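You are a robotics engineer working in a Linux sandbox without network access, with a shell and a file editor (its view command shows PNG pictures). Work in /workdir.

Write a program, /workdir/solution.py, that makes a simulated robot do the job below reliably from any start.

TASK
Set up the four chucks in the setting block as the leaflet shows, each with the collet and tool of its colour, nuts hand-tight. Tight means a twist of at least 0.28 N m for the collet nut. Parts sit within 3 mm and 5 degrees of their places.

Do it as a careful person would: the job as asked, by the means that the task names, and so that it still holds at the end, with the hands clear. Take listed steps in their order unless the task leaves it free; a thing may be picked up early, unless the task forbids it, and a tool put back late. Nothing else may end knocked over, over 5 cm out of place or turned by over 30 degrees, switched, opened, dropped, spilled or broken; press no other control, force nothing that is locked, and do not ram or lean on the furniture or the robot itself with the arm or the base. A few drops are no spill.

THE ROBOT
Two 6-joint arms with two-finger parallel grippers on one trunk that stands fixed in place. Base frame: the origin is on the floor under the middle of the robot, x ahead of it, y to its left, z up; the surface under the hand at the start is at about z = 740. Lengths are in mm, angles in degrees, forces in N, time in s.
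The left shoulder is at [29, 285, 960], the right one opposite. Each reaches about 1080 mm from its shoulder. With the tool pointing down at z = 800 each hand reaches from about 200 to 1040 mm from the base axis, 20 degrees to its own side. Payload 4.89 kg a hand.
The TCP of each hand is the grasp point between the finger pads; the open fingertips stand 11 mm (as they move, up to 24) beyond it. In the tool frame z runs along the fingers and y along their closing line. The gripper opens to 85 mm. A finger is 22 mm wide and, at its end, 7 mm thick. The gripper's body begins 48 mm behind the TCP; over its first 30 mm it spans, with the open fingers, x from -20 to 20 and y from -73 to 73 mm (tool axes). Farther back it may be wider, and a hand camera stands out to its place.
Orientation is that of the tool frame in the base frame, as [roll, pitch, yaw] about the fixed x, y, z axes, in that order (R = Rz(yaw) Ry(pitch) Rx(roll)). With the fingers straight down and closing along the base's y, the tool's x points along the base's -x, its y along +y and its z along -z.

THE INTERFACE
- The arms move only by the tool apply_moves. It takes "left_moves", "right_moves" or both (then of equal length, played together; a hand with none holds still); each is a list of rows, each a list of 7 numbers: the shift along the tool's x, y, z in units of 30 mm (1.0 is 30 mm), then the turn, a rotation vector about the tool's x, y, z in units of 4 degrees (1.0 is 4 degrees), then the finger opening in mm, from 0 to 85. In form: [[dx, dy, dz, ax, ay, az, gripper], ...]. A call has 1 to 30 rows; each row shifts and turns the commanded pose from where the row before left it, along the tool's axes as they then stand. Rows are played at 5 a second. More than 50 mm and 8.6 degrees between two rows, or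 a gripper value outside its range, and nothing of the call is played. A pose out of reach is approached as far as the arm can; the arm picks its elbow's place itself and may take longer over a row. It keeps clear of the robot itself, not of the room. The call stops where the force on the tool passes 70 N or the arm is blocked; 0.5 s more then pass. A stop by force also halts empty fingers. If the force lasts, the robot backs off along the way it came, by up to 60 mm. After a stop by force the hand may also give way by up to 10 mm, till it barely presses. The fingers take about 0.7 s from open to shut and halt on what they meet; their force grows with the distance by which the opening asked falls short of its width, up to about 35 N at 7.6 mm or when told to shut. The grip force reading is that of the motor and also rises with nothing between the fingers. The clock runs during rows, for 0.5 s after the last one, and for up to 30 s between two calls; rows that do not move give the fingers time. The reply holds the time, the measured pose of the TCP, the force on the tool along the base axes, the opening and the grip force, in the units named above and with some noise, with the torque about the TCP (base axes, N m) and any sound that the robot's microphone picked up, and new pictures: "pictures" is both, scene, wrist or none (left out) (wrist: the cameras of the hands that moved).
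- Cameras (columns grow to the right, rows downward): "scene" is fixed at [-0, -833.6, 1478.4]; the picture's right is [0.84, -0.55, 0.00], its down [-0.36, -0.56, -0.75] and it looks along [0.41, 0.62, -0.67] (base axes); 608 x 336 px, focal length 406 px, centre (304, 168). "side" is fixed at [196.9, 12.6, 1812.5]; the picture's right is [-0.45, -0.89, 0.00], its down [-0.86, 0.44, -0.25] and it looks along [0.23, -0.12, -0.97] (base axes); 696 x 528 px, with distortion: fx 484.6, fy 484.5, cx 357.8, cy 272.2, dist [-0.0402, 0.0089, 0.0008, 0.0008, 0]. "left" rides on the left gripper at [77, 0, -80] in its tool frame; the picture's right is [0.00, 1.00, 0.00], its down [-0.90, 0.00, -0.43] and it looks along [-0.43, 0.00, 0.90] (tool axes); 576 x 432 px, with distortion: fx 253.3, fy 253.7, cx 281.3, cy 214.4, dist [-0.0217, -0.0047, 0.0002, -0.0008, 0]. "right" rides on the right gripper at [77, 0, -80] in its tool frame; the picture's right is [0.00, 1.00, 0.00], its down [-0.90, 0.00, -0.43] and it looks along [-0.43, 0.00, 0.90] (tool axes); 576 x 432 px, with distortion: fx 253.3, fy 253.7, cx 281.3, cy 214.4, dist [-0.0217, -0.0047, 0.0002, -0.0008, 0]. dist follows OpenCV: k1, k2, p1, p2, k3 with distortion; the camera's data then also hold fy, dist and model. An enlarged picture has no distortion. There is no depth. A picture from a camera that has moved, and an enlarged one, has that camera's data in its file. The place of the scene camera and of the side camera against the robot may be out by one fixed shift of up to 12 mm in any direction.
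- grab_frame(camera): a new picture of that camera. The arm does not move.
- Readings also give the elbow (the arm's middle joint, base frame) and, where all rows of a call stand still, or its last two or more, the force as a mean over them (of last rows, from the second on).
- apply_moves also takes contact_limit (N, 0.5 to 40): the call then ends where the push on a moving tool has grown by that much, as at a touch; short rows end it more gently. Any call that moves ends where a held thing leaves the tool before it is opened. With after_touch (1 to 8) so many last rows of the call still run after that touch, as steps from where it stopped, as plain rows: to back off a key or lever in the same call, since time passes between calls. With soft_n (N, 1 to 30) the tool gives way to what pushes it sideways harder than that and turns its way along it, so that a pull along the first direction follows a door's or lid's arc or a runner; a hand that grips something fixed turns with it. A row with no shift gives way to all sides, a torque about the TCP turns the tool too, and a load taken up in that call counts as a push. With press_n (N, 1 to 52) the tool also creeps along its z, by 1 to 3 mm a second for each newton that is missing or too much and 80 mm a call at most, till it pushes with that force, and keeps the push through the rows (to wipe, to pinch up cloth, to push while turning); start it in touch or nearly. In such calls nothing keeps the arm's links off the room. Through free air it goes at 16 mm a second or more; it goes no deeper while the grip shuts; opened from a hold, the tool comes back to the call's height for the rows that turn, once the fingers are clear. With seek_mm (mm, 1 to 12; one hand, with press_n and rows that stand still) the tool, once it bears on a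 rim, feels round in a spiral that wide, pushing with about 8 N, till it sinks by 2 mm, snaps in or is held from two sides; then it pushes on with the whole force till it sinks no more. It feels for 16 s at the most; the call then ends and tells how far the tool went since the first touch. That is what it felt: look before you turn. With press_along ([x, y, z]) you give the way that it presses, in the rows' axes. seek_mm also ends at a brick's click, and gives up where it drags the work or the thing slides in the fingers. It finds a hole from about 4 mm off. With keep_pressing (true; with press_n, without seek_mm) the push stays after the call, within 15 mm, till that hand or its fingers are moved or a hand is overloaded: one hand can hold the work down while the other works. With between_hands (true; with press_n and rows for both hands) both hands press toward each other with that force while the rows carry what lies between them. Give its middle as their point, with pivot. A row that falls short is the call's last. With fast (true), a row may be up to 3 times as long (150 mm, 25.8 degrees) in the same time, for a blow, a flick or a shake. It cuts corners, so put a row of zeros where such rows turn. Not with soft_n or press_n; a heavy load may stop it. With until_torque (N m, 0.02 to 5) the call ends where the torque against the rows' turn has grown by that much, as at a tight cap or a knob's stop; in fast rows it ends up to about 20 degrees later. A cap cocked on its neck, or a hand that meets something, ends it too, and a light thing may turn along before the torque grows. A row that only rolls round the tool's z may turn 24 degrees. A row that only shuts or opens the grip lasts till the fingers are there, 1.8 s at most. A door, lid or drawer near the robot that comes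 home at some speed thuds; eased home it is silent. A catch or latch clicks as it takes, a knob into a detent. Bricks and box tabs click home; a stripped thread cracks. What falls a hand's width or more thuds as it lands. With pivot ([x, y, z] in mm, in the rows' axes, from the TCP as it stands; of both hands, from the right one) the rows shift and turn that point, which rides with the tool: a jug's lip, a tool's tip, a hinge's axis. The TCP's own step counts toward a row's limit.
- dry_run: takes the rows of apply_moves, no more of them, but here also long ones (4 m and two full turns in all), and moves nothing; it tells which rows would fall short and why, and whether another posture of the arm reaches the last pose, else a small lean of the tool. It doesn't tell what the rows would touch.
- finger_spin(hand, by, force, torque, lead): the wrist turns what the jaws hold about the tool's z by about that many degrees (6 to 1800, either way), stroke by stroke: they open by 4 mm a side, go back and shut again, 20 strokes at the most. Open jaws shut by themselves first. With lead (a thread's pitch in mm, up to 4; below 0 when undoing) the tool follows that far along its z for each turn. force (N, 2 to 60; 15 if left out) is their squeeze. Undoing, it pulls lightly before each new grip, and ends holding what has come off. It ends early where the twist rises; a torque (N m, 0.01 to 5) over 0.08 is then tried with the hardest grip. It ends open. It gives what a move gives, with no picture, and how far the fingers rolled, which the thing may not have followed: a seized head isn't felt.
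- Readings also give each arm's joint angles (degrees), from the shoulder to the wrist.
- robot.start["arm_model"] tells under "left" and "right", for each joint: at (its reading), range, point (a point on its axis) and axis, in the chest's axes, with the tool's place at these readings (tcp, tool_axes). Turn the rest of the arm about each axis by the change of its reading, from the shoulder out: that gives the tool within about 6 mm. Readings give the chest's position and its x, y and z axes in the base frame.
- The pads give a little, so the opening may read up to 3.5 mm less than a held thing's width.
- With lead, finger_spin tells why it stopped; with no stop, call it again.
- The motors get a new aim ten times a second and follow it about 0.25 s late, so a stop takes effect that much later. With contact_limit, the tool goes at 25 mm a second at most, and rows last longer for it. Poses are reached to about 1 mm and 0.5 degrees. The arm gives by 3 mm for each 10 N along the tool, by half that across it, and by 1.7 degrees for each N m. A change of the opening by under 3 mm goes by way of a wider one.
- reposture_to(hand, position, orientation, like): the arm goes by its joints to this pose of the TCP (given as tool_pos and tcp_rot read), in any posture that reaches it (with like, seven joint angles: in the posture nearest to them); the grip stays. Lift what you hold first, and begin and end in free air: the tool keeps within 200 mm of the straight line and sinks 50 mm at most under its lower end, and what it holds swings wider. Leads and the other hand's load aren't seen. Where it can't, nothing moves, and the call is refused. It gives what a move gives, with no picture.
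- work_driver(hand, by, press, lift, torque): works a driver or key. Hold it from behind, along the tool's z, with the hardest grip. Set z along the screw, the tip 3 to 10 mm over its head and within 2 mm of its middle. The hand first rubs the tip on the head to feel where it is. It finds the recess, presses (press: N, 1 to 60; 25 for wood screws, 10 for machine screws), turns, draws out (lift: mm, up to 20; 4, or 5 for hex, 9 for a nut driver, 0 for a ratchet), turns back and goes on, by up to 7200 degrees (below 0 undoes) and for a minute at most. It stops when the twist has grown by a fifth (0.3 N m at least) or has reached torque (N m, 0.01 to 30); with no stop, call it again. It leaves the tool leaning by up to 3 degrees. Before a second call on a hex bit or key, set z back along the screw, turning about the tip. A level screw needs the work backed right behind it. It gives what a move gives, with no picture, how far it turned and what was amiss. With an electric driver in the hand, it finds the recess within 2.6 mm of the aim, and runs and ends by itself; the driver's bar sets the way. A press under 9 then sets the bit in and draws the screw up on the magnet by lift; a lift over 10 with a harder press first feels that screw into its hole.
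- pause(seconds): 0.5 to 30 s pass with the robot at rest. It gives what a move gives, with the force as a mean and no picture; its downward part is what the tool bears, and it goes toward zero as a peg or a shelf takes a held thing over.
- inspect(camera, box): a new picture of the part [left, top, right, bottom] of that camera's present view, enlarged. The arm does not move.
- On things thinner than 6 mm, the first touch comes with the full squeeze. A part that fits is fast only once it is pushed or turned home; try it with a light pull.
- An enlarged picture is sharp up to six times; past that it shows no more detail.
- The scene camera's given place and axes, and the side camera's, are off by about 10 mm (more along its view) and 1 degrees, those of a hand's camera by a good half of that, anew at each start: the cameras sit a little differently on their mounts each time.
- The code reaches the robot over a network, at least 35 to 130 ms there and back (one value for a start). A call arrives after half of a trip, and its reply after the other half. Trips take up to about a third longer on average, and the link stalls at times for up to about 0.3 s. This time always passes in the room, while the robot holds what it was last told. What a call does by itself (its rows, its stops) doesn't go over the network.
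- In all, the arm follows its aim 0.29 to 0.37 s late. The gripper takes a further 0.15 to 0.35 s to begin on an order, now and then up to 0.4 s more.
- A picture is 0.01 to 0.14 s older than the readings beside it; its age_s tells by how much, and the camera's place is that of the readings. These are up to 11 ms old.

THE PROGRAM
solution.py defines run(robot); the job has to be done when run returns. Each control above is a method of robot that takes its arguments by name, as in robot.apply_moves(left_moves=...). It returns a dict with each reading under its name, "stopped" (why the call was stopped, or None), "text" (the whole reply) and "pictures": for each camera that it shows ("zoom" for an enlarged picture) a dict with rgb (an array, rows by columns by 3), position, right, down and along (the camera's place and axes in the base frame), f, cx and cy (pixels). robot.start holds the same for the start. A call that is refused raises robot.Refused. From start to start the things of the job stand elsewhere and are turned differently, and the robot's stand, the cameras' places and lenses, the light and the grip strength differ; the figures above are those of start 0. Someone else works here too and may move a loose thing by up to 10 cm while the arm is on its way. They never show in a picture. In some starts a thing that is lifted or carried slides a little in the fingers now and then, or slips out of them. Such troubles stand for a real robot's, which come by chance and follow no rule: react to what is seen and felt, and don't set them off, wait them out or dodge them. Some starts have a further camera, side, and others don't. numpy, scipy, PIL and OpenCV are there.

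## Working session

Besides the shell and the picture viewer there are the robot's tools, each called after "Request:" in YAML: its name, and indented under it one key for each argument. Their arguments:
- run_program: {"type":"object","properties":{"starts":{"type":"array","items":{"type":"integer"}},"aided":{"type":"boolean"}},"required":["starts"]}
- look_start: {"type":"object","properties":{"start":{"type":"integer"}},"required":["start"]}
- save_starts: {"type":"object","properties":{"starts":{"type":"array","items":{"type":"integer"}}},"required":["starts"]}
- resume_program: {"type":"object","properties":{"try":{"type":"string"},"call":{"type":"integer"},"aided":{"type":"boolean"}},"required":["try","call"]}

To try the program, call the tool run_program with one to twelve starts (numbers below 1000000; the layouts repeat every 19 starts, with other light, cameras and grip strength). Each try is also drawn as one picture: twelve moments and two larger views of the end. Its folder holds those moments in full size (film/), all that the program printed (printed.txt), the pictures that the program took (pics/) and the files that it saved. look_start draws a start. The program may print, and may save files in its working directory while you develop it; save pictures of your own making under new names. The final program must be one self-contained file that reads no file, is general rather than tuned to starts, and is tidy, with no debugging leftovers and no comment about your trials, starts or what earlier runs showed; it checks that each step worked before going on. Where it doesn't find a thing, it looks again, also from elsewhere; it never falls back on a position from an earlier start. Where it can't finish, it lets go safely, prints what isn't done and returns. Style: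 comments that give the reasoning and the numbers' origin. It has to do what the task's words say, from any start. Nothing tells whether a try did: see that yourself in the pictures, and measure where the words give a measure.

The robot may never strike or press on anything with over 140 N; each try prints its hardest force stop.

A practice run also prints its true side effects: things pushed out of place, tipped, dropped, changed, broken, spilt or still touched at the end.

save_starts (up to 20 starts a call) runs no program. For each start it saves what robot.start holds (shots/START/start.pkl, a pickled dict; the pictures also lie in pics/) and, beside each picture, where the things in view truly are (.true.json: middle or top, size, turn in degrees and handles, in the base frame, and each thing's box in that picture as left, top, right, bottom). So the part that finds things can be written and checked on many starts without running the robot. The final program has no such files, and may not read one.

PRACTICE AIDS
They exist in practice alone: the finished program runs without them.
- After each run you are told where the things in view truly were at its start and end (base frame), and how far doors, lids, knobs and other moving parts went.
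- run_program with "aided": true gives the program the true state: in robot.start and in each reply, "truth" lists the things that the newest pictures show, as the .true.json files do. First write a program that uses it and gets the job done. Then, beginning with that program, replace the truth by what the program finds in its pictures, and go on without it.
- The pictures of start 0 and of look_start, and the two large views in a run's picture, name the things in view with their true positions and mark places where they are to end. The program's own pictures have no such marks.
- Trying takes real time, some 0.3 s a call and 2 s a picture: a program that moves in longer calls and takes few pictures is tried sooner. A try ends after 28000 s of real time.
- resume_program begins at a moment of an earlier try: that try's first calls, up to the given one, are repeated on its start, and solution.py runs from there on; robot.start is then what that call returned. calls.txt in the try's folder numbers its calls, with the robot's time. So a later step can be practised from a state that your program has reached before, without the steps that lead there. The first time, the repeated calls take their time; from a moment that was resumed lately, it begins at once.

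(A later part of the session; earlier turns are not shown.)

```bash
cd /workdir && cat src/70_plan.py src/44_terrain.py
```

```text
# ---------------------------------------------------------------- choosing a grip

# How far above its seat a part may be let go, because its bore guides it the rest of the way.
FREE_FALL = {"chuck": 0, "collet": 12, "nut": 0, "tool": 18}


def grip_on(part, R, opening, floor):
    """The part's pose in a hand with the axes R that gives the pads most of its hold, or None.

    The part's axis lies in the pads' plane, so what is left to choose is how far it passes beside
    the pads' middle and how deep it reaches in. Also returns the length that is gripped.
    """
    shape, (low, high) = part.shape, part.shape.hold
    axis = unit(part.pose.axis @ R * (1, 0, 1)) + (1e-6, 0, 1e-6)
    across, tip = np.cross(Y, axis), fingertip(shape.width)
    aside, deep = (a.ravel() for a in np.meshgrid(np.arange(-14, 14.1, 0.5), np.arange(low - 14, high + 14)))
    foot = Z * (tip - 9) + aside[:, None] * across - deep[:, None] * axis
    # Where the axis enters and leaves the pad, if it should lie 1.5 mm to either side.
    lines = foot[:, None, ::2] + np.outer((-1.5, 1.5), across[::2])
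    ends = np.stack([(edge - lines) / axis[::2] for edge in ((-11, tip - 37), (11, tip))])
    enter, leave = ends.min(axis=0).max(axis=(1, 2)), ends.max(axis=0).min(axis=(1, 2))
    gripped = np.minimum(leave, high) - np.maximum(enter, low)
    # The pads stay 1.2 mm over the floor, and off a chuck's ring, which is wider than its nose.
    lowest = min((hand_points(round(width)) @ R[2]).min() for width in (opening, shape.width))
    fine = (part.pose.p[2] - foot @ R[2] + lowest > floor + 1.2) & (gripped > 5)
    if shape.kind == "chuck":
        fine &= enter > low + 11 * abs(axis[0] * axis[2])
    if not fine.any():
        return None
    best = np.where(fine, gripped - 0.15 * abs(aside) - 0.2 * np.maximum(low - enter, 0), -99).argmax()
    return Pose(foot[best], np.array([unit(across), Y, unit(axis)]).T), gripped[best] / (high - low)


def approaches(part):
    """Tool axes whose closing line is square to the part's axis."""
    axis = part.pose.axis
    if abs(axis[2]) > 0.9:
        upright = swing(Z, axis * np.sign(axis[2]))
        leans = (0, 15, -15, 30, -30, 45, -45) if axis[2] > 0 else (30, -30, 55, -55, 65, -65)
        return [upright @ tool_axes(yaw) @ turn(Y * lean) for yaw in range(0, 360, 15) for lean in leans]
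    return [turn(axis * roll) @ tool_axes(bearing(axis) + flip) @ turn(Y * lean) for roll, flip, lean
            in product((0, 12, -12, 25, -25, 40, -40), (0, 180), range(-60, 61, 10))]


def sagged(held, R, tilt):
    """A held part's pose in a hand with the axes R, once it has swung down to at most this tilt."""
    up = unit(R[2] * (1, 0, 1))
    way = unit(np.cross(held.pose.axis, up))
    return held.pose.turned(turn(way * max(angle(held.pose.axis, up) - tilt, 0)), held.handle)


def lean_cost(R):
    lean = angle(R[:, 2], -Z)
    return lean / 50 + (lean / 42) ** 2


def crowding(gap):
    """The cost of passing this near to something; under 1 mm is out of the question."""
    return 12 * np.exp(-gap / 4) if gap > 1 else np.inf


class Plan:
    """A way to take a part: the arm, its pose and opening, and the part's pose in the hand."""

    def __init__(self, arm, take, opening, grip):
        self.arm, self.take, self.opening, self.grip = arm, take, opening, grip


class Planner:
    """Finds the cheapest ways to bring one part to any of some goal poses."""

    def __init__(self, cell, part, goals, ignored=None):
        self.cell, self.part, self.shape, self.goals = cell, part, part.shape, goals
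        self.others = [thing for thing in cell.loose + cell.fitted if thing not in (part, ignored)]
        self.put_costs = {}

    def posture_cost(self, arm, pose):
        solved = arm.linkage.solve(pose)
        if not solved or not arm.linkage.solve(pose.at_height(max(pose.p[2] + 90, 960))):
            return np.inf
        joints, points = solved
        # The forearm and the wrist's housings stay within 65 mm of the lines between the joints.
        joins = [*points[2:5], points[5] - 100 * pose.axis, points[5] - 50 * pose.axis]
        links = np.vstack([np.linspace(a, b, 2 + int(norm(b - a) / 40)) for a, b in zip(joins, joins[1:])])
        room = min(self.cell.clearance(links, self.others, 100), links[:, 2].min() - TABLE) - 65
        # The arm folds onto itself at an elbow angle of 158 degrees, and its wrist locks near 0 and 180.
        strain = 6 * ramp(joints[2], 145, 160) + 2 * ramp(joints[2], 50, 20) + 6 * ramp(abs(joints[4] - 90), 55, 80)
        # The other arm's shoulder sweeps a circle of 200 mm and cannot make way.
        strain += 10 * ramp(norm((links - self.cell.other(arm).linkage.points[0])[:, :2]).min(), 340, 220)
        return strain + crowding(room / 2) + abs(joints[0]) / 50 + abs(joints[5]) / 150

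    def releases(self, grip):
        """Hand poses for the goals as (cost, pose), each raised as far as the fingers need."""
        points, pads = (hand_points(round(self.shape.width + spare)) for spare in (8, 0))
        for goal in self.goals:
            pose = goal @ grip.inverse()
            if angle(pose.axis, -Z) > 92:
                continue
            below = [part for part in self.cell.fitted if norm((part.pose.p - goal.p)[:2]) < 10]
            rise = next((rise for rise in range(0, FREE_FALL[self.shape.kind] + 1, 2) if all(
                part.gap(pose.outward(pads) + Z * rise).min() > 1 for part in below)), None)
            if rise is not None and pose.outward(points)[:, 2].min() + rise > TABLE:
                pose = pose.shifted(Z * rise)
                gap = self.cell.clearance(pose.outward(points), [p for p in self.others if p not in below])
                yield crowding(gap) + lean_cost(pose.R) + rise / 10, pose

    def puts(self, arm, grip, R, most):
        """The best poses for letting go as (cost, pose), for a hand that now has the axes R."""
        sight, best = heading(arm.side * 55), []

        def bother(pose):
            # The other hand's camera sees a slide in the grip best when it looks along the closing line.
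            hidden = 1 - abs(pose.R[:, 1] @ sight) + 3 * max(-pose.axis @ sight, 0)
            return hidden + abs(wrap(lean_and_yaw(pose.R)[1] - lean_and_yaw(R)[1])) / 180

        for cost, pose in cheapest((cost + bother(pose), pose) for cost, pose in self.releases(grip)):
            if len(best) < most or cost < best[-1][0]:
                best = cheapest(best + [(cost + self.posture_cost(arm, pose), pose)])[:most]
        return best

    def takings(self, floor):
        """Hand poses on the part that keep the fingers over the floor, as (cost, pose, opening, grip)."""
        for R, spare in product(approaches(self.part), (14, 7)):
            opening = round(self.shape.width + spare)
            found = grip_on(self.part, R, opening, floor)
            if found:
                grip, gripped = found
                pose = Pose(self.part.pose.p - R @ grip.p, R)
                points = pose.outward(hand_points(opening))
                if self.part.gap(points).min() > 0.5:
                    cost = crowding(self.cell.clearance(points, self.others)) + lean_cost(R)
                    yield cost + 3 * (1 - gripped) + (spare < 10), pose, opening, grip

    def put_cost(self, arm, grip, R):
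        key = (arm, *(grip.p / 3).round(), *grip.axis.round(1))
        if key not in self.put_costs:
            self.put_costs[key] = min((cost for cost, _ in self.puts(arm, grip, R, 1)), default=np.inf)
        return self.put_costs[key]

    def plans_for(self, arm, takings):
        best = []
        for cost, take, opening, grip in takings:
            # A chuck's 4.2 N may swivel it in the pads until it hangs about 35 degrees off the vertical.
            grips = grip, sagged(Part(self.shape, grip), take.R, 35 if self.shape.kind == "chuck" else 180)
            bound = best[-1][0] if len(best) == 3 else np.inf
            bound -= np.mean([min(lean_cost(goal.R @ each.R.T) for goal in self.goals[:2]) for each in grips])
            if cost < bound:
                cost += self.posture_cost(arm, take)
            if cost < bound:
                low, high = sorted(self.put_cost(arm, each, take.R) for each in grips)
                cost += (low + min(high, low + 20)) / 2
                best = cheapest(best + [(cost, Plan(arm, take, opening, grip))])[:3]
        return best

    def plans(self):
        """Up to three plans for each arm, best first. A part on a fixture needs a shallower grip."""
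        for floor in (TABLE, *(self.part.handle[2] + rise for rise in (-9, -5, -2))):
            takings = cheapest(self.takings(max(floor, TABLE)))
            plans = cheapest(plan for arm in self.cell.arms for plan in self.plans_for(arm, takings))
            if plans:
                break
        return [plan for _, plan in plans]

    def pinches(self):
        """Any grips that would do for dragging the part, as (cost, pose, opening).

        They may lie off-centre, so that one finger slips in close by the part and draws it along.
        """
        shape, pose = self.shape, self.part.pose
        places = [(z, bearing(pose.axis), 2 * shape.radius_at(z + np.arange(-11, 12)).max())
                  for z in np.linspace(6, shape.length - 6, 2 + int(shape.length / 25))]
        if shape.length < 60:       # end to end
            places.append((shape.length / 2, bearing(pose.axis) + 90, shape.length + 3))
        floor, tilts = self.part.surface[:, 2].min() + 1.5, (0, 20, -20)
        for (z, yaw, width), flip, roll, lean, off in product(places, (0, 180), tilts, tilts, (0, 8, -8, 12, -12)):
            R = tool_axes(yaw + flip) @ turn(X * roll) @ turn(Y * lean)
            hand, opening = Pose(pose.outward(Z * z) + R @ (0, off, 4 - fingertip(width)), R), round(width + 24)
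            lowest = min(hand.outward(hand_points(round(each)))[:, 2].min() for each in (width, opening))
            if lowest > floor - 3:
                hand = hand.shifted(Z * max(floor - lowest, 0))
                gap = self.cell.clearance(hand.outward(hand_points(opening)), self.others)
                yield crowding(gap) + lean_cost(R) + crowding(14 - abs(off)) / 2, hand, opening

    def drags(self):
        return [plan for _, plan in cheapest(
            (cost + self.posture_cost(arm, hand), Plan(arm, hand, opening, None))
            for cost, hand, opening in cheapest(self.pinches())[:30] for arm in self.cell.arms)[:6]]

    def way_out(self, hand):
        """The shift that brings the part, and these points of the hand, down on the bench in the open."""
        points = np.vstack([self.part.surface + Z * 5, hand])
        drop = Z * (self.part.surface[:, 2].min() - TABLE)

        def room(way):
            on_way = sum(self.cell.clearance(points + way * share, self.others, 8) for share in (0.2, 0.4, 0.7))
            edge = (self.part.surface + way)[:, 0].min() - self.cell.terrain.front
            return 3 * on_way + self.cell.clearance(points + way - drop, self.others, 50) + min(edge, 70) - norm(way) / 8

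        return max((length * way for length in (45, 80) for way in heading(np.arange(0, 360, 15))), key=room) - drop


# ---------------------------------------------------------------- what is in the way

class Part:
    """A part of the job and where it was last seen."""

    def __init__(self, shape, pose):
        self.shape, self.pose = shape, pose

    @property
    def mark(self):
        return self.pose.outward(Z * self.shape.mark_height)

    @property
    def handle(self):
        return self.pose.outward(Z * np.mean(self.shape.hold))

    @property
    def standing(self):
        return self.pose.axis[2] > 0.995

    @property
    def surface(self):
        return self.pose.outward(self.shape.surface)

    def hides(self, eye, points):
        eye, points = self.pose.inward(eye), self.pose.inward(points)
        half = self.shape.length / 2
        near = norm(np.cross(unit(points - eye), Z * half - eye)) < half + self.shape.radius
        if near.any():
            near[near] = self.shape.hides(eye, points[near])
        return near

    def gap(self, points, most=30.0):
        """Distance from the points to the part, taken as a stack of discs, up to a limit."""
        q = self.pose.inward(points)
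        gap = np.full(q.shape[:-1], most, float)
        near = norm(q - Z * q[..., 2:].clip(0, self.shape.length)) < self.shape.radius + most
        z = np.linspace(0, self.shape.length - 0.1, 24)
        beside = np.maximum(norm(q[near, :2])[:, None] - self.shape.radius_at(z + 0.05), 0)
        gap[near] = np.hypot(beside, q[near, 2:] - z).min(axis=1, initial=most)
        return gap


class Terrain:
    """An upper bound for the height of the fixtures: space is free where wood was seen through it."""

    STEP = 4.0

    def __init__(self, block, views, parts):
        self.block = block
        # The area is the bench as far as the survey shows it; the leaflets are 265 mm tall.
        self.low = np.r_[block.pose.p[:2] - (400, 680), TABLE]
        ground = level_grid(self.low, block.pose.p + (300, 680, 0), self.STEP, TABLE)
        levels = np.arange(0, 280, self.STEP)
        bare = np.any([sample(view.shows(WOOD), view.project(ground), cv2.BORDER_CONSTANT) > 127
                       for view in views], axis=0)
        self.front = ground[np.argmax(bare.mean(axis=1) > 0.6), 0, 0]       # the bench's near edge
        free = np.zeros((len(levels), *bare.shape), bool)
        for view in views:
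            pixels = np.dstack(np.meshgrid(*map(np.arange, view.size)))
            floor = (view.on_level(pixels, TABLE)[..., 0] < self.front + 10) * view.looks[..., IN_SIGHT]
            seen = cv2.erode(np.maximum(view.shows(WOOD), floor), np.ones((3, 3)))
            lens = np.array([[view.f, 0, view.middle[0]], [0, view.f, view.middle[1]], Z]) @ view.eye.R.T
            for k, z in enumerate(levels):
                plane = lens @ np.array([Y * self.STEP, X * self.STEP, self.low + Z * z - view.eye.p]).T
                free[k] |= cv2.warpPerspective(seen, plane, bare.shape[::-1],
                                               flags=cv2.WARP_INVERSE_MAP | cv2.INTER_LINEAR) > 127
        free[-1] = True
        height = levels[free.argmax(axis=0)]
        # The block and the parts have exact models, so their rough hulls are taken out.
        x, y, _ = np.moveaxis(block.pose.inward(ground), 2, 0)
        height[(ground[..., 0] < self.front + 10) | ((abs(x) < 46) & (abs(y) < 176))] = 0
        for part in parts:
            fill_hull(height, self.cells_under(part.surface, 7), 0)
        height = ndimage.grey_closing(height, 5)        # wood also shows through the rack's holes
        labels, count = ndimage.label(height > 0)
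        for k in range(1, count + 1):
            patch = labels == k
            tall = np.argwhere(patch & (height == levels[-1]))
            if len(tall) > 300 and abs(y[patch]).min() < 200:
                # The block's leaflet, whose print may pass for wood here and there.
                fill_hull(height, tall[:, ::-1], levels[-1])
            elif abs(y[patch]).max() < 600:
                # Racks are flat-topped: their hull is true at its eaves and only rises inward.
                height[patch] = np.percentile(height[patch], 30) + 4
        # No wood shows in front of the block's leaflet, but it leans back by over 20 degrees.
        behind = (x > 40) & (abs(y) < 330)
        ramped = 2.5 * self.STEP * np.cumsum(behind & (height > 0), axis=0) + 15
        self.height = np.where(behind, np.minimum(height, ramped), height)
        # Distances within each level, and then to the levels below, as far as 100 mm.
        flat = np.dstack([cv2.distanceTransform(np.uint8(z >= self.height), cv2.DIST_L2, 5).clip(0, 25)
                          for z in levels])
        self.distance = flat.copy()
        for k in range(1, 25):
            np.minimum(self.distance[..., k:], np.hypot(flat[..., :-k], k), out=self.distance[..., k:])

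    def cells_under(self, points, margin):
        wide = points[:, None] + margin * heading(np.arange(0, 360, 30))
        return (wide.reshape(-1, 3) - self.low)[:, 1::-1] / self.STEP

    def gap(self, points):
        """Distance from the points to the nearest fixture."""
        cells = np.moveaxis((points - self.low) / self.STEP, -1, 0)
        rough = ndimage.map_coordinates(self.distance, cells, order=1, cval=25) * self.STEP
        return np.minimum(rough, self.block.gap(points))

    def skyline(self, parts):
        """A function for the height to stay above in travel, with 20 mm to spare sideways."""
        sky = ndimage.grey_dilation(self.height, 11)
        block = self.block.pose.outward(list(product((-34, 34), (-156, 156), (Block.KEY,))))
        for points in [block] + [part.surface for part in parts]:
            layer = np.zeros_like(sky)
            fill_hull(layer, self.cells_under(points, 20), points[:, 2].max() - TABLE)
            sky = np.maximum(sky, layer)
        return lambda points: TABLE + ndimage.map_coordinates(
            sky, ((points - self.low) / self.STEP).T[:2], order=0, mode="nearest")
```

```bash
cd /workdir && cat src/80_job.py
```

```text
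# ---------------------------------------------------------------- the job

class Job(Cell):
    """The leaflet's steps: chucks, collets, nuts, tools, and then the nuts made tight."""

    TRIES = 8
    NUT_TRAVEL = 5.4        # from resting on the thread to tight: 3.6 turns of 1.5 mm
    THREAD_PITCH = 1.5

    def __init__(self, robot):
        super().__init__(robot)
        self.tight = [False] * len(COLOURS)

    def seat(self, k, shape):
        return Pose(self.block.socket(k) + Z * shape.seat)

    def seat_goals(self, k, shape):
        return [Pose(self.seat(k, shape).p, turn(Z * yaw)) for yaw in range(0, 360, 15)]

    def mouth(self, k):
        """The height of what stands highest in a socket."""
        return max([Block.TOP + Block.KEY] + [part.surface[:, 2].max() for part in self.stacks[k]])

    # ------------------------------------------------------------ taking a part

    def approach(self, part, plans):
        """Bring a hand over the part by the first plan in reach, and fit the plan to a look from there."""
        for plan in plans:
            arm = plan.arm
            self.stand_by(self.other(arm))
            # Seen from straight above, a tool's head hides its collar.
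            aside = ((plan.take @ arm.mount).p - part.mark) * (1, 1, 0)
            look = plan.take.shifted(unit(aside) * max(55 - norm(aside), 0) * (part.shape.kind == "tool"))
            above = max(*self.safe_heights(arm, [plan.take, look]), plan.take.p[2] + 40)
            if self.travel(arm, look.at_height(above), onward=plan.take):
                break
        else:
            return None
        # Someone may have moved the part meanwhile.
        views = [arm.close_view(part.surface, 12).behind(self.screens(part))]
        pose, share = refine(part.shape, part.pose, views, (4, 3, 2, 1, 1), lift=0.3, tip=0.3)
        if share < 0.5:
            self.lookalikes.append(part)
            raise Trouble(f"the {part.shape.name} is no longer where it was")
        plan.take = pose @ part.pose.inverse() @ plan.take
        part.pose = right_way_round(pose, views) if part.shape is NUT and part.standing else pose
        return plan if part.pose is pose else None

    def close_on(self, part, plan):
        arm, take = plan.arm, plan.take
        arm.grip = plan.opening
        arm.play(steps(arm.aim, [take.at_height(arm.aim.p[2])] * 4))
        # In a tight place, the fingers are lined up once more just before they pass the part's top.
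        if self.clearance(take.outward(arm.body), self.screens(part)[1:]) < 5 or plan.opening < part.shape.width + 10:
            arm.feel_to(take.p[2] + part.surface[:, 2].max() + 3 - take.outward(arm.body)[:, 2].min(), limit=5)
            arm.settle(take.at_height(arm.pose.p[2]), within=0.8)
        arm.feel_to(take.p[2] + 2, limit=5)
        if arm.pose.p[2] > take.p[2] + 5:
            raise Trouble(f"something is in the way of the {part.shape.name}")
        arm.settle(take.at_height(arm.pose.p[2]), within=1.2)
        arm.feel_to(take.p[2], limit=4, mm=1.5)
        stopped = arm.set_grip(0)
        if stopped or not (-3.5 < arm.opening - part.shape.width < 2.5 if plan.grip else arm.opening > 1):
            arm.let_go(plan.opening)
            raise Trouble(f"the fingers did not close on the {part.shape.name}")

    def drag(self, part):
        """Pull a part into the open by any place that the fingers get at; returns whether there is one."""
        planner = Planner(self, part, [])
        plan = self.approach(part, planner.drags())
        if plan:
            arm = plan.arm
            self.close_on(part, plan)
            goal = arm.aim.shifted(planner.way_out(arm.aim.outward(arm.body)))
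            arm.play(steps(arm.aim, [pose.at_height(arm.aim.p[2] + 4) for pose in (arm.aim, goal)], mm=6))
            arm.feel_to(goal.p[2], limit=5, mm=3)
            arm.let_go(arm.opening + 10)
        return bool(plan)

    def take(self, part, plan):
        arm, shape = plan.arm, part.shape
        self.close_on(part, plan)
        # The pads centre the part between them and leave it otherwise as it stood.
        seen = arm.pose.inverse() @ part.pose
        grip = Pose(seen.p * (1, 0, 1), swing(plan.grip.axis, seen.axis * (1, 0, 1)) @ plan.grip.R)
        # A chuck that lay on its side is lifted until it could hang straight, and then looked at.
        swings = shape.kind == "chuck" and part.pose.axis[2] < 0.9
        arm.held = Part(shape, sagged(Part(shape, grip), plan.take.R, 55) if swings else grip)
        self.loose.remove(part)
        if arm.play(steps(arm.aim, [arm.aim.shifted(Z * (105 if swings else 24))], mm=8)):
            arm.let_go(plan.opening)
            raise Trouble(f"the {shape.name} is caught")
        if swings:
            self.check_grip(arm, [arm.close_view(arm.load.surface, 25)])

    def check_grip(self, arm, views):
        """Measure how the part lies in the fingers: it can slide and swivel in the pads' plane."""
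        load, shape, hand = arm.load, arm.held.shape, arm.pose

        def slid(x):
            return load.pose.turned(turn(hand.R[:, :2] @ x[3:]), load.handle).shifted(hand.R @ x[:3])

        def fitted(x):
            pose, share = fit_edges(shape.outline, slid, (6, 0.7, 6, 1, 15), views, (5, 3, 2, 1, 1), x)
            return share + likeness(shape, pose, views), pose

        starts = [np.r_[-slide * hand.R[2] * (1, 0, 1), 0, swivel]
                  for swivel, slide in product(range(-48, 49, 6), (0, 5, 10, 15))]
        starts = best_first((likeness(shape, slid(x), views), x) for x in starts)[:4]
        score, pose = best_first(fitted(x) for x in [np.zeros(5)] + [x for _, x in starts])[0]
        if score < 0.7:
            raise Trouble(f"the {shape.name} cannot be made out in the fingers")
        arm.held.pose = hand.inverse() @ pose

    def free_spot(self, near):
        """A roomy place on the bench, not far from the given one."""
        spots = self.block.pose.outward(level_grid((-230, -420), (-80, 421), 15, 6 + TABLE - Block.TOP))
        spots = spots.reshape(-1, 3)
        room = np.min([self.terrain.gap(spots)] + [norm((spots[:, None] - part.surface[::3])[..., :2]).min(axis=1)
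                                                   for part in self.loose], axis=0)
        return spots[np.argmax(np.minimum(room, 85) - norm(spots - near) / 12)]

    def bench_goals(self, shape, near):
        """Sets of poses for leaving a part on the bench, best first. Long parts are better laid down."""
        spot, tilt = self.free_spot(near), shape.lying[0]
        # The hand will have to lean over a lying part's head, so that must not point at the block.
        lying = [shape.resting(spot, side * tilt, yaw + 90 * side).shifted(Z)
                 for yaw in range(0, 181, 30) for side in (1, -1)]
        standing, upended = ([shape.resting(spot, tilt, yaw).shifted(Z) for yaw in range(0, 360, 30)]
                             for tilt in (0, 180))
        return [standing, lying, upended] if shape.length < 60 else [lying, standing, upended]

    def put_down(self, arm):
        """Leave what the hand holds on a free spot of the bench."""
        shape = arm.held.shape
        for near in (self.block.pose.outward(X * -150), arm.pose.p):
            for goals in self.bench_goals(shape, near):
                for _, put in Planner(self, arm.load, goals).puts(arm, arm.held.pose, arm.pose.R, 3):
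                    if self.travel(arm, put.shifted(Z * 30), onward=put):
                        arm.feel_to(put.p[2] - 3, limit=6 if shape.kind == "chuck" else 3, mm=3)
                        arm.let_go(arm.opening + 10)
                        return
        raise Trouble(f"there is no room to put the {shape.name} down")

    def make_room(self, part, goals):
        """Where a part cannot go to its socket in one grip, move what hinders that, or lay it better."""
        near = [other for gap, other in cheapest((other.gap(part.surface, 60).min(), other) for other in self.loose)
                if other is not part and gap < 60]
        blocking = (other for other in near if Planner(self, part, goals, ignored=other).plans())
        for mover in chain(blocking, [part], near):
            for aside in self.bench_goals(mover.shape, self.block.pose.outward(X * -150)):
                plan = self.approach(mover, Planner(self, mover, aside).plans())
                if plan:
                    self.take(mover, plan)
                    self.put_down(plan.arm)
                    return
            if not mover.standing and self.drag(mover):
                return
        raise Trouble(f"the {part.shape.name} lies out of the fingers' reach")

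    # ------------------------------------------------------------ fitting a part

    def watch(self, arm, points, margin):
        """Near views of the points from the working hand and from the other one standing by."""
        views, observer = [arm.close_view(points, margin)], self.other(arm)
        if self.stand_by(observer):
            hand = Boxes(arm.pose, hand_boxes(arm.opening) + [[-1], [1]])
            views.append(observer.close_view(points, margin).behind([hand]))
        return views

    def sight(self, arm, k):
        """Check the grip over a socket; returns the part's seat as the same views show it."""
        rim = self.block.socket(k) + 24 * heading(np.arange(0, 360, 45))
        views = self.watch(arm, np.vstack([arm.load.surface, rim]), 12)
        stack = self.stacks[k]
        base, outline = (stack[0].pose, stack[0].shape.outline) if stack else (self.block.pose, Block.outline)

        def offset(views, spread):
            screens = [arm.load] + (self.screens(stack[0]) if stack else self.fitted)
            pose, share = fit_edges(outline, base.shifted, [spread] * 3, [view.behind(screens) for view in views],
                                    (2 * spread + 1, 2, 1.5, 1))
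            return (pose.p - base.p) * (share > 0.35)

        # From half a metre a view can be 2 mm out, so it is first brought into line with the socket.
        for view in views[1:]:
            view.reading = view.reading.shifted(-offset([view], 1.2))
        self.check_grip(arm, views)
        if arm.held.shape is NUT:
            arm.held.pose = arm.pose.inverse() @ right_way_round(arm.load.pose, views)
        return self.seat(k, arm.held.shape).p + offset(views, 0.7)

    def hover(self, arm, k):
        """Carry the held part to 18 mm over its socket: low, and not across the other sockets."""
        planner = Planner(self, arm.load, self.seat_goals(k, arm.held.shape))
        front = np.r_[(self.block.socket(k) - 90 * self.block.pose.R[:, 0])[:2], arm.aim.p[2]]
        via = front if norm((arm.aim.p - self.block.socket(k))[:2]) > 100 else None
        for _, put in planner.puts(arm, arm.held.pose, arm.pose.R, 5):
            if self.travel(arm, put.shifted(Z * (self.mouth(k) + 18 - (put @ arm.held.pose).p[2])), put, via):
                return
        raise Trouble(f"the {arm.held.shape.name} cannot be brought to its socket in this grip")

    def lower(self, arm, seat):
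        """Lower the held part by feel; returns whether it went in. If not, the hand goes back up."""
        shape, start = arm.held.shape, arm.aim
        R = swing(arm.load.pose.axis, Z) @ arm.pose.R
        seated = Pose(seat - R @ arm.held.pose.p, R)
        # Where the narrow fit begins, and how near its seat the part must get, both over the seat.
        entry, enough = {"chuck": (9, 8.5), "collet": (14, 13), "nut": (5, 2), "tool": (34, 22)}[shape.kind]

        def left():
            return arm.pose.p[2] - seated.p[2]

        arm.settle(seated.at_height(arm.pose.p[2]), within=2)
        if not arm.feel_to(seated.p[2] + entry + 2.5, limit=4):
            for push in (4, 6, 8):
                arm.settle(seated.shifted(Z * max(left(), entry + 2)), within=0.4 if shape.kind == "tool" else 0.7)
                # The first few mm go in a move of their own, in which the arm strays least.
                if not arm.feel_to(seated.p[2] + entry - 4, limit=push, mm=2):
                    arm.feel_to(seated.p[2] - 2, limit=push, mm=3)
                if left() < enough:
                    return True
                arm.move(arm.aim.shifted(Z * 3))
        if shape.kind == "tool":
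            arm.play([arm.aim] * 2, press_n=5, seek_mm=4)
        if left() < enough:
            return True
        arm.move(start, mm=15)
        return False

    def insert(self, arm, k):
        """Line the held part up over its socket by sight, lower it and let go."""
        for _ in range(4):
            self.hover(arm, k)
            seat = self.sight(arm, k)
            lined_up = angle(arm.load.pose.axis, Z) < 5 and norm((arm.load.pose.p - seat)[:2]) < 8
            if lined_up and self.lower(arm, seat):
                arm.let_go(arm.opening + 9)
                return
        raise Trouble(f"the {arm.held.shape.name} does not go in")

    def height_over_seat(self, arm, k, shape):
        """How high a part stands over its seat, by sight; infinite if it is not there or askew."""
        seat, socket = self.seat(k, shape), self.block.socket(k)
        self.rise(arm)
        self.look_at(arm, socket + Z * 50, 250, 0, 55)
        views = self.watch(arm, [socket + Z * 20, seat.outward(Z * shape.length)], 28)
        others = [part for part in self.fitted if part.shape is not shape or part not in self.stacks[k]]
        views = [view.behind([self.block] + others) for view in views]
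        pose, share = max((refine(shape, seat.shifted(Z * z), views, (4, 3, 2, 1, 1), shift=0.8, lift=4, tip=1.5)
                           for z in ((-4, 1) if shape is NUT else (0, 6))), key=itemgetter(1))
        return pose.p[2] - seat.p[2] if share > 0.35 and angle(pose.axis, Z) < 7 else np.inf

    # ------------------------------------------------------------ turning chucks and nuts

    def straddle(self, k, tip, width):
        """Put an open, upright hand around what stands in a socket, its fingertips at that height."""
        pose = Pose(np.r_[self.block.socket(k)[:2], tip + fingertip(width)], tool_axes(90))
        # A hand stands upright most easily about 550 mm from its base.
        for arm in sorted(self.arms, key=lambda arm: abs(norm((pose.p - arm.linkage.points[0])[:2]) - 550)):
            self.stand_by(self.other(arm))
            if self.travel(arm, pose.at_height(max(self.mouth(k), tip + 28) + 35), onward=pose):
                break
        else:
            raise Trouble(f"neither hand can stand upright over socket T{k + 1}")
        arm.set_grip(width + 10)
        arm.settle(pose.at_height(arm.pose.p[2]), within=2.5)
        arm.feel_to(pose.p[2], limit=5)
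        if arm.pose.p[2] > pose.p[2] + 4:
            raise Trouble(f"something is in the way at socket T{k + 1}")
        arm.settle(pose.at_height(arm.pose.p[2]), within=0.5)
        return arm

    def drop_over_keys(self, k):
        """Turn a chuck that rests on the drive keys, pressing lightly, until its slots take them."""
        # The fingertips come down on the chuck's ring, so that they cannot slide any farther.
        shape = CHUCKS[k]
        ring = self.seat(k, shape).p[2] + Block.KEY + shape.hold[0] - 2
        arm = self.straddle(k, ring + 2, shape.width)
        arm.set_grip(0)
        start, way = arm.pose, -1
        # 10 N bends the arm by 3 mm, which pushes the slots in as they pass at 15 degrees a second.
        arm.play([arm.aim] * 2, press_n=10)
        for _ in range(9):
            # Between yaw 100 and -100 the camera stays on the near side, away from the leaflet.
            left = 100 - way * lean_and_yaw(arm.aim.R)[1]
            bumped = arm.play([arm.aim] * 2 + arm.rolled(way * min(left, 48), 3), press_n=10, until_torque=0.22)
            if arm.pose.p[2] - fingertip(shape.width) < ring - 3:
                break
            if bumped or left < 50:
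                way = -way
            if norm((arm.pose.p - start.p)[:2]) > 0.7:
                arm.settle(Pose(start.p, tool_axes(lean_and_yaw(arm.aim.R)[1])), within=0.6)
        arm.let_go(shape.width + 10)
        return arm

    def stroke(self, arm, degrees, step, torque, sink=0.0):
        """Grip the nut, turn it clockwise, let go and come back; returns whether the torque came."""
        start = arm.pose
        arm.set_grip(0)
        if abs(arm.opening - NUT.width) > 3.5:
            arm.let_go(NUT.width + 10)
            raise Trouble("the fingers did not close on the nut")
        stopped = arm.play(arm.rolled(-degrees, step, sink), until_torque=torque)
        arm.let_go(NUT.width + 10)
        back = arm.rolled(90 - lean_and_yaw(arm.aim.R)[1], 22)
        arm.play(back + steps(back[-1], [Pose(start.p, tool_axes(90))]))
        return "torque" in (stopped or "")

    def start_nut(self, k):
        """Run a nut on by two turns: fast on its thread, while the collet still takes the tool."""
        arm = self.straddle(k, self.seat(k, NUT).p[2] + 7, NUT.width)
        for _ in range(4):
            if self.stroke(arm, 180, 20, 0.25, sink=0.75 * self.THREAD_PITCH):
                break
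        return arm

    def tighten(self, k):
        # With the fingertips 11 mm down the nut, the longest tool ends 4 mm short of the palm.
        arm = self.straddle(k, self.seat(k, NUT).p[2] - self.NUT_TRAVEL + NUT.length - 11, NUT.width)
        if not any(self.stroke(arm, 180, 20, 0.2, sink=self.THREAD_PITCH / 2) for _ in range(10)):
            raise Trouble(f"the nut of T{k + 1} does not come home")
        # Aim well over the 0.28 N m asked. A weak grip slips at about 0.45, and then less has to do.
        if not any(self.stroke(arm, 45, 3, torque) for torque in (0.44, 0.38, 0.32)):
            raise Trouble(f"the fingers slip on the nut of T{k + 1}")
        if abs(self.height_over_seat(arm, k, NUT) + self.NUT_TRAVEL) > 2.5:
            raise Trouble(f"the nut of T{k + 1} is tight but not down")
        self.tight[k] = True

    # ------------------------------------------------------------ the order of work

    def finish(self, k, shape, arm):
        """Turn home what stands in a socket and check it by sight; returns whether it is right."""
        part = Part(shape, self.seat(k, shape).shifted(Z * Block.KEY))
        self.loose.append(part)
        height = self.height_over_seat(arm, k, shape)
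        for _ in range(3):
            if shape.kind in ("chuck", "collet") and 3 < height < 9:    # the chuck is on top of the keys
                arm = self.drop_over_keys(k)
            elif shape is NUT and -1.5 < height < 6:        # a cocked nut rights itself when turned
                arm = self.start_nut(k)
            else:
                break
            height = self.height_over_seat(arm, k, shape)
        if not (-7 < height <= -1.5 if shape is NUT else abs(height) <= 3):
            return False
        part.pose = self.seat(k, shape).shifted(Z * height * (shape is NUT))
        self.loose.remove(part)
        self.stacks[k].append(part)
        return True

    def bring(self, k, shape):
        """One try at fitting a part; returns whether it is in place."""
        choice = [part for part in self.loose if part.shape is shape]
        if not choice:
            raise Trouble(f"the {shape.name} is nowhere to be seen")
        part = min(choice, key=lambda part: norm(part.mark - self.block.socket(k)))
        if not part.standing and not self.examine(part):
            self.lookalikes.append(part)
            raise Trouble(f"the {shape.name} is not where it seemed to be")
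        goals = self.seat_goals(k, shape)
        plan = self.approach(part, Planner(self, part, goals).plans())
        if not plan:
            self.make_room(part, goals)
            return False
        self.take(part, plan)
        self.insert(plan.arm, k)
        return self.finish(k, shape, plan.arm)

    def free_hands(self):
        """Set down what a hand still holds, by feel if no good place is found, and lift it clear."""
        for arm in self.arms:
            with suppress(Trouble):
                if arm.held:
                    self.put_down(arm)
            with suppress(Trouble):
                if arm.held:
                    arm.feel_to(TABLE, limit=4)
            if arm.grip == 0:
                arm.let_go(arm.opening + 10)
            self.rise(arm)

    def recover(self, k, shape):
        """After a try that did not end with the part in place, find out how things stand."""
        self.free_hands()
        arm = min(self.arms, key=lambda arm: norm(self.block.socket(k) - arm.linkage.points[0]))
        # A part that slips out over its socket often drops right into it.
        self.attempt(self.finish, k, shape, arm)
        self.survey()

    def fit_all(self, step, shapes):
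        """Fit one kind of part. Standing ones go first: they fall easily and hinder lying ones."""
        tries = [0] * len(shapes)
        while pending := [k for k, stack in enumerate(self.stacks) if len(stack) == step and tries[k] < self.TRIES]:
            k = min(pending, key=lambda k: (tries[k] // 2, not any(
                part.standing for part in self.loose if part.shape is shapes[k])))
            tries[k] += 1
            if not self.attempt(self.bring, k, shapes[k]):
                self.attempt(self.recover, k, shapes[k])

    def attempt(self, action, k, *details):
        try:
            return action(k, *details)
        except Trouble as trouble:
            print(f"T{k + 1}: {trouble}")
            self.free_hands()
            return False

    def work(self):
        for attempt in range(3):
            with suppress(*[Trouble] * (attempt < 2)):
                self.get_bearings()
                break
        for step, shapes in enumerate((CHUCKS, COLLETS, [NUT] * 4, TOOLS)):
            self.fit_all(step, shapes)
        for k, _ in product(range(4), range(3)):
            if len(self.stacks[k]) == len(KINDS) and not self.tight[k]:
                self.attempt(self.tighten, k)

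    def report(self):
        for k, (colour, stack) in enumerate(zip(COLOURS, self.stacks)):
            undone = ["chuck", "collet", "nut", "tool", "tightening"][len(stack) + self.tight[k]:]
            print(f"T{k + 1} ({colour}):", "not done: " + ", ".join(undone) if undone else "done")


def run(robot):
    job = Job(robot)
    try:
        job.work()
    except (Trouble, robot.Refused) as trouble:
        print("Giving up:", trouble)
    with suppress(Trouble, robot.Refused):
        job.free_hands()
        for arm in job.arms:
            if not (job.terrain and job.stand_by(arm)):
                job.park(arm)
    job.report()
```

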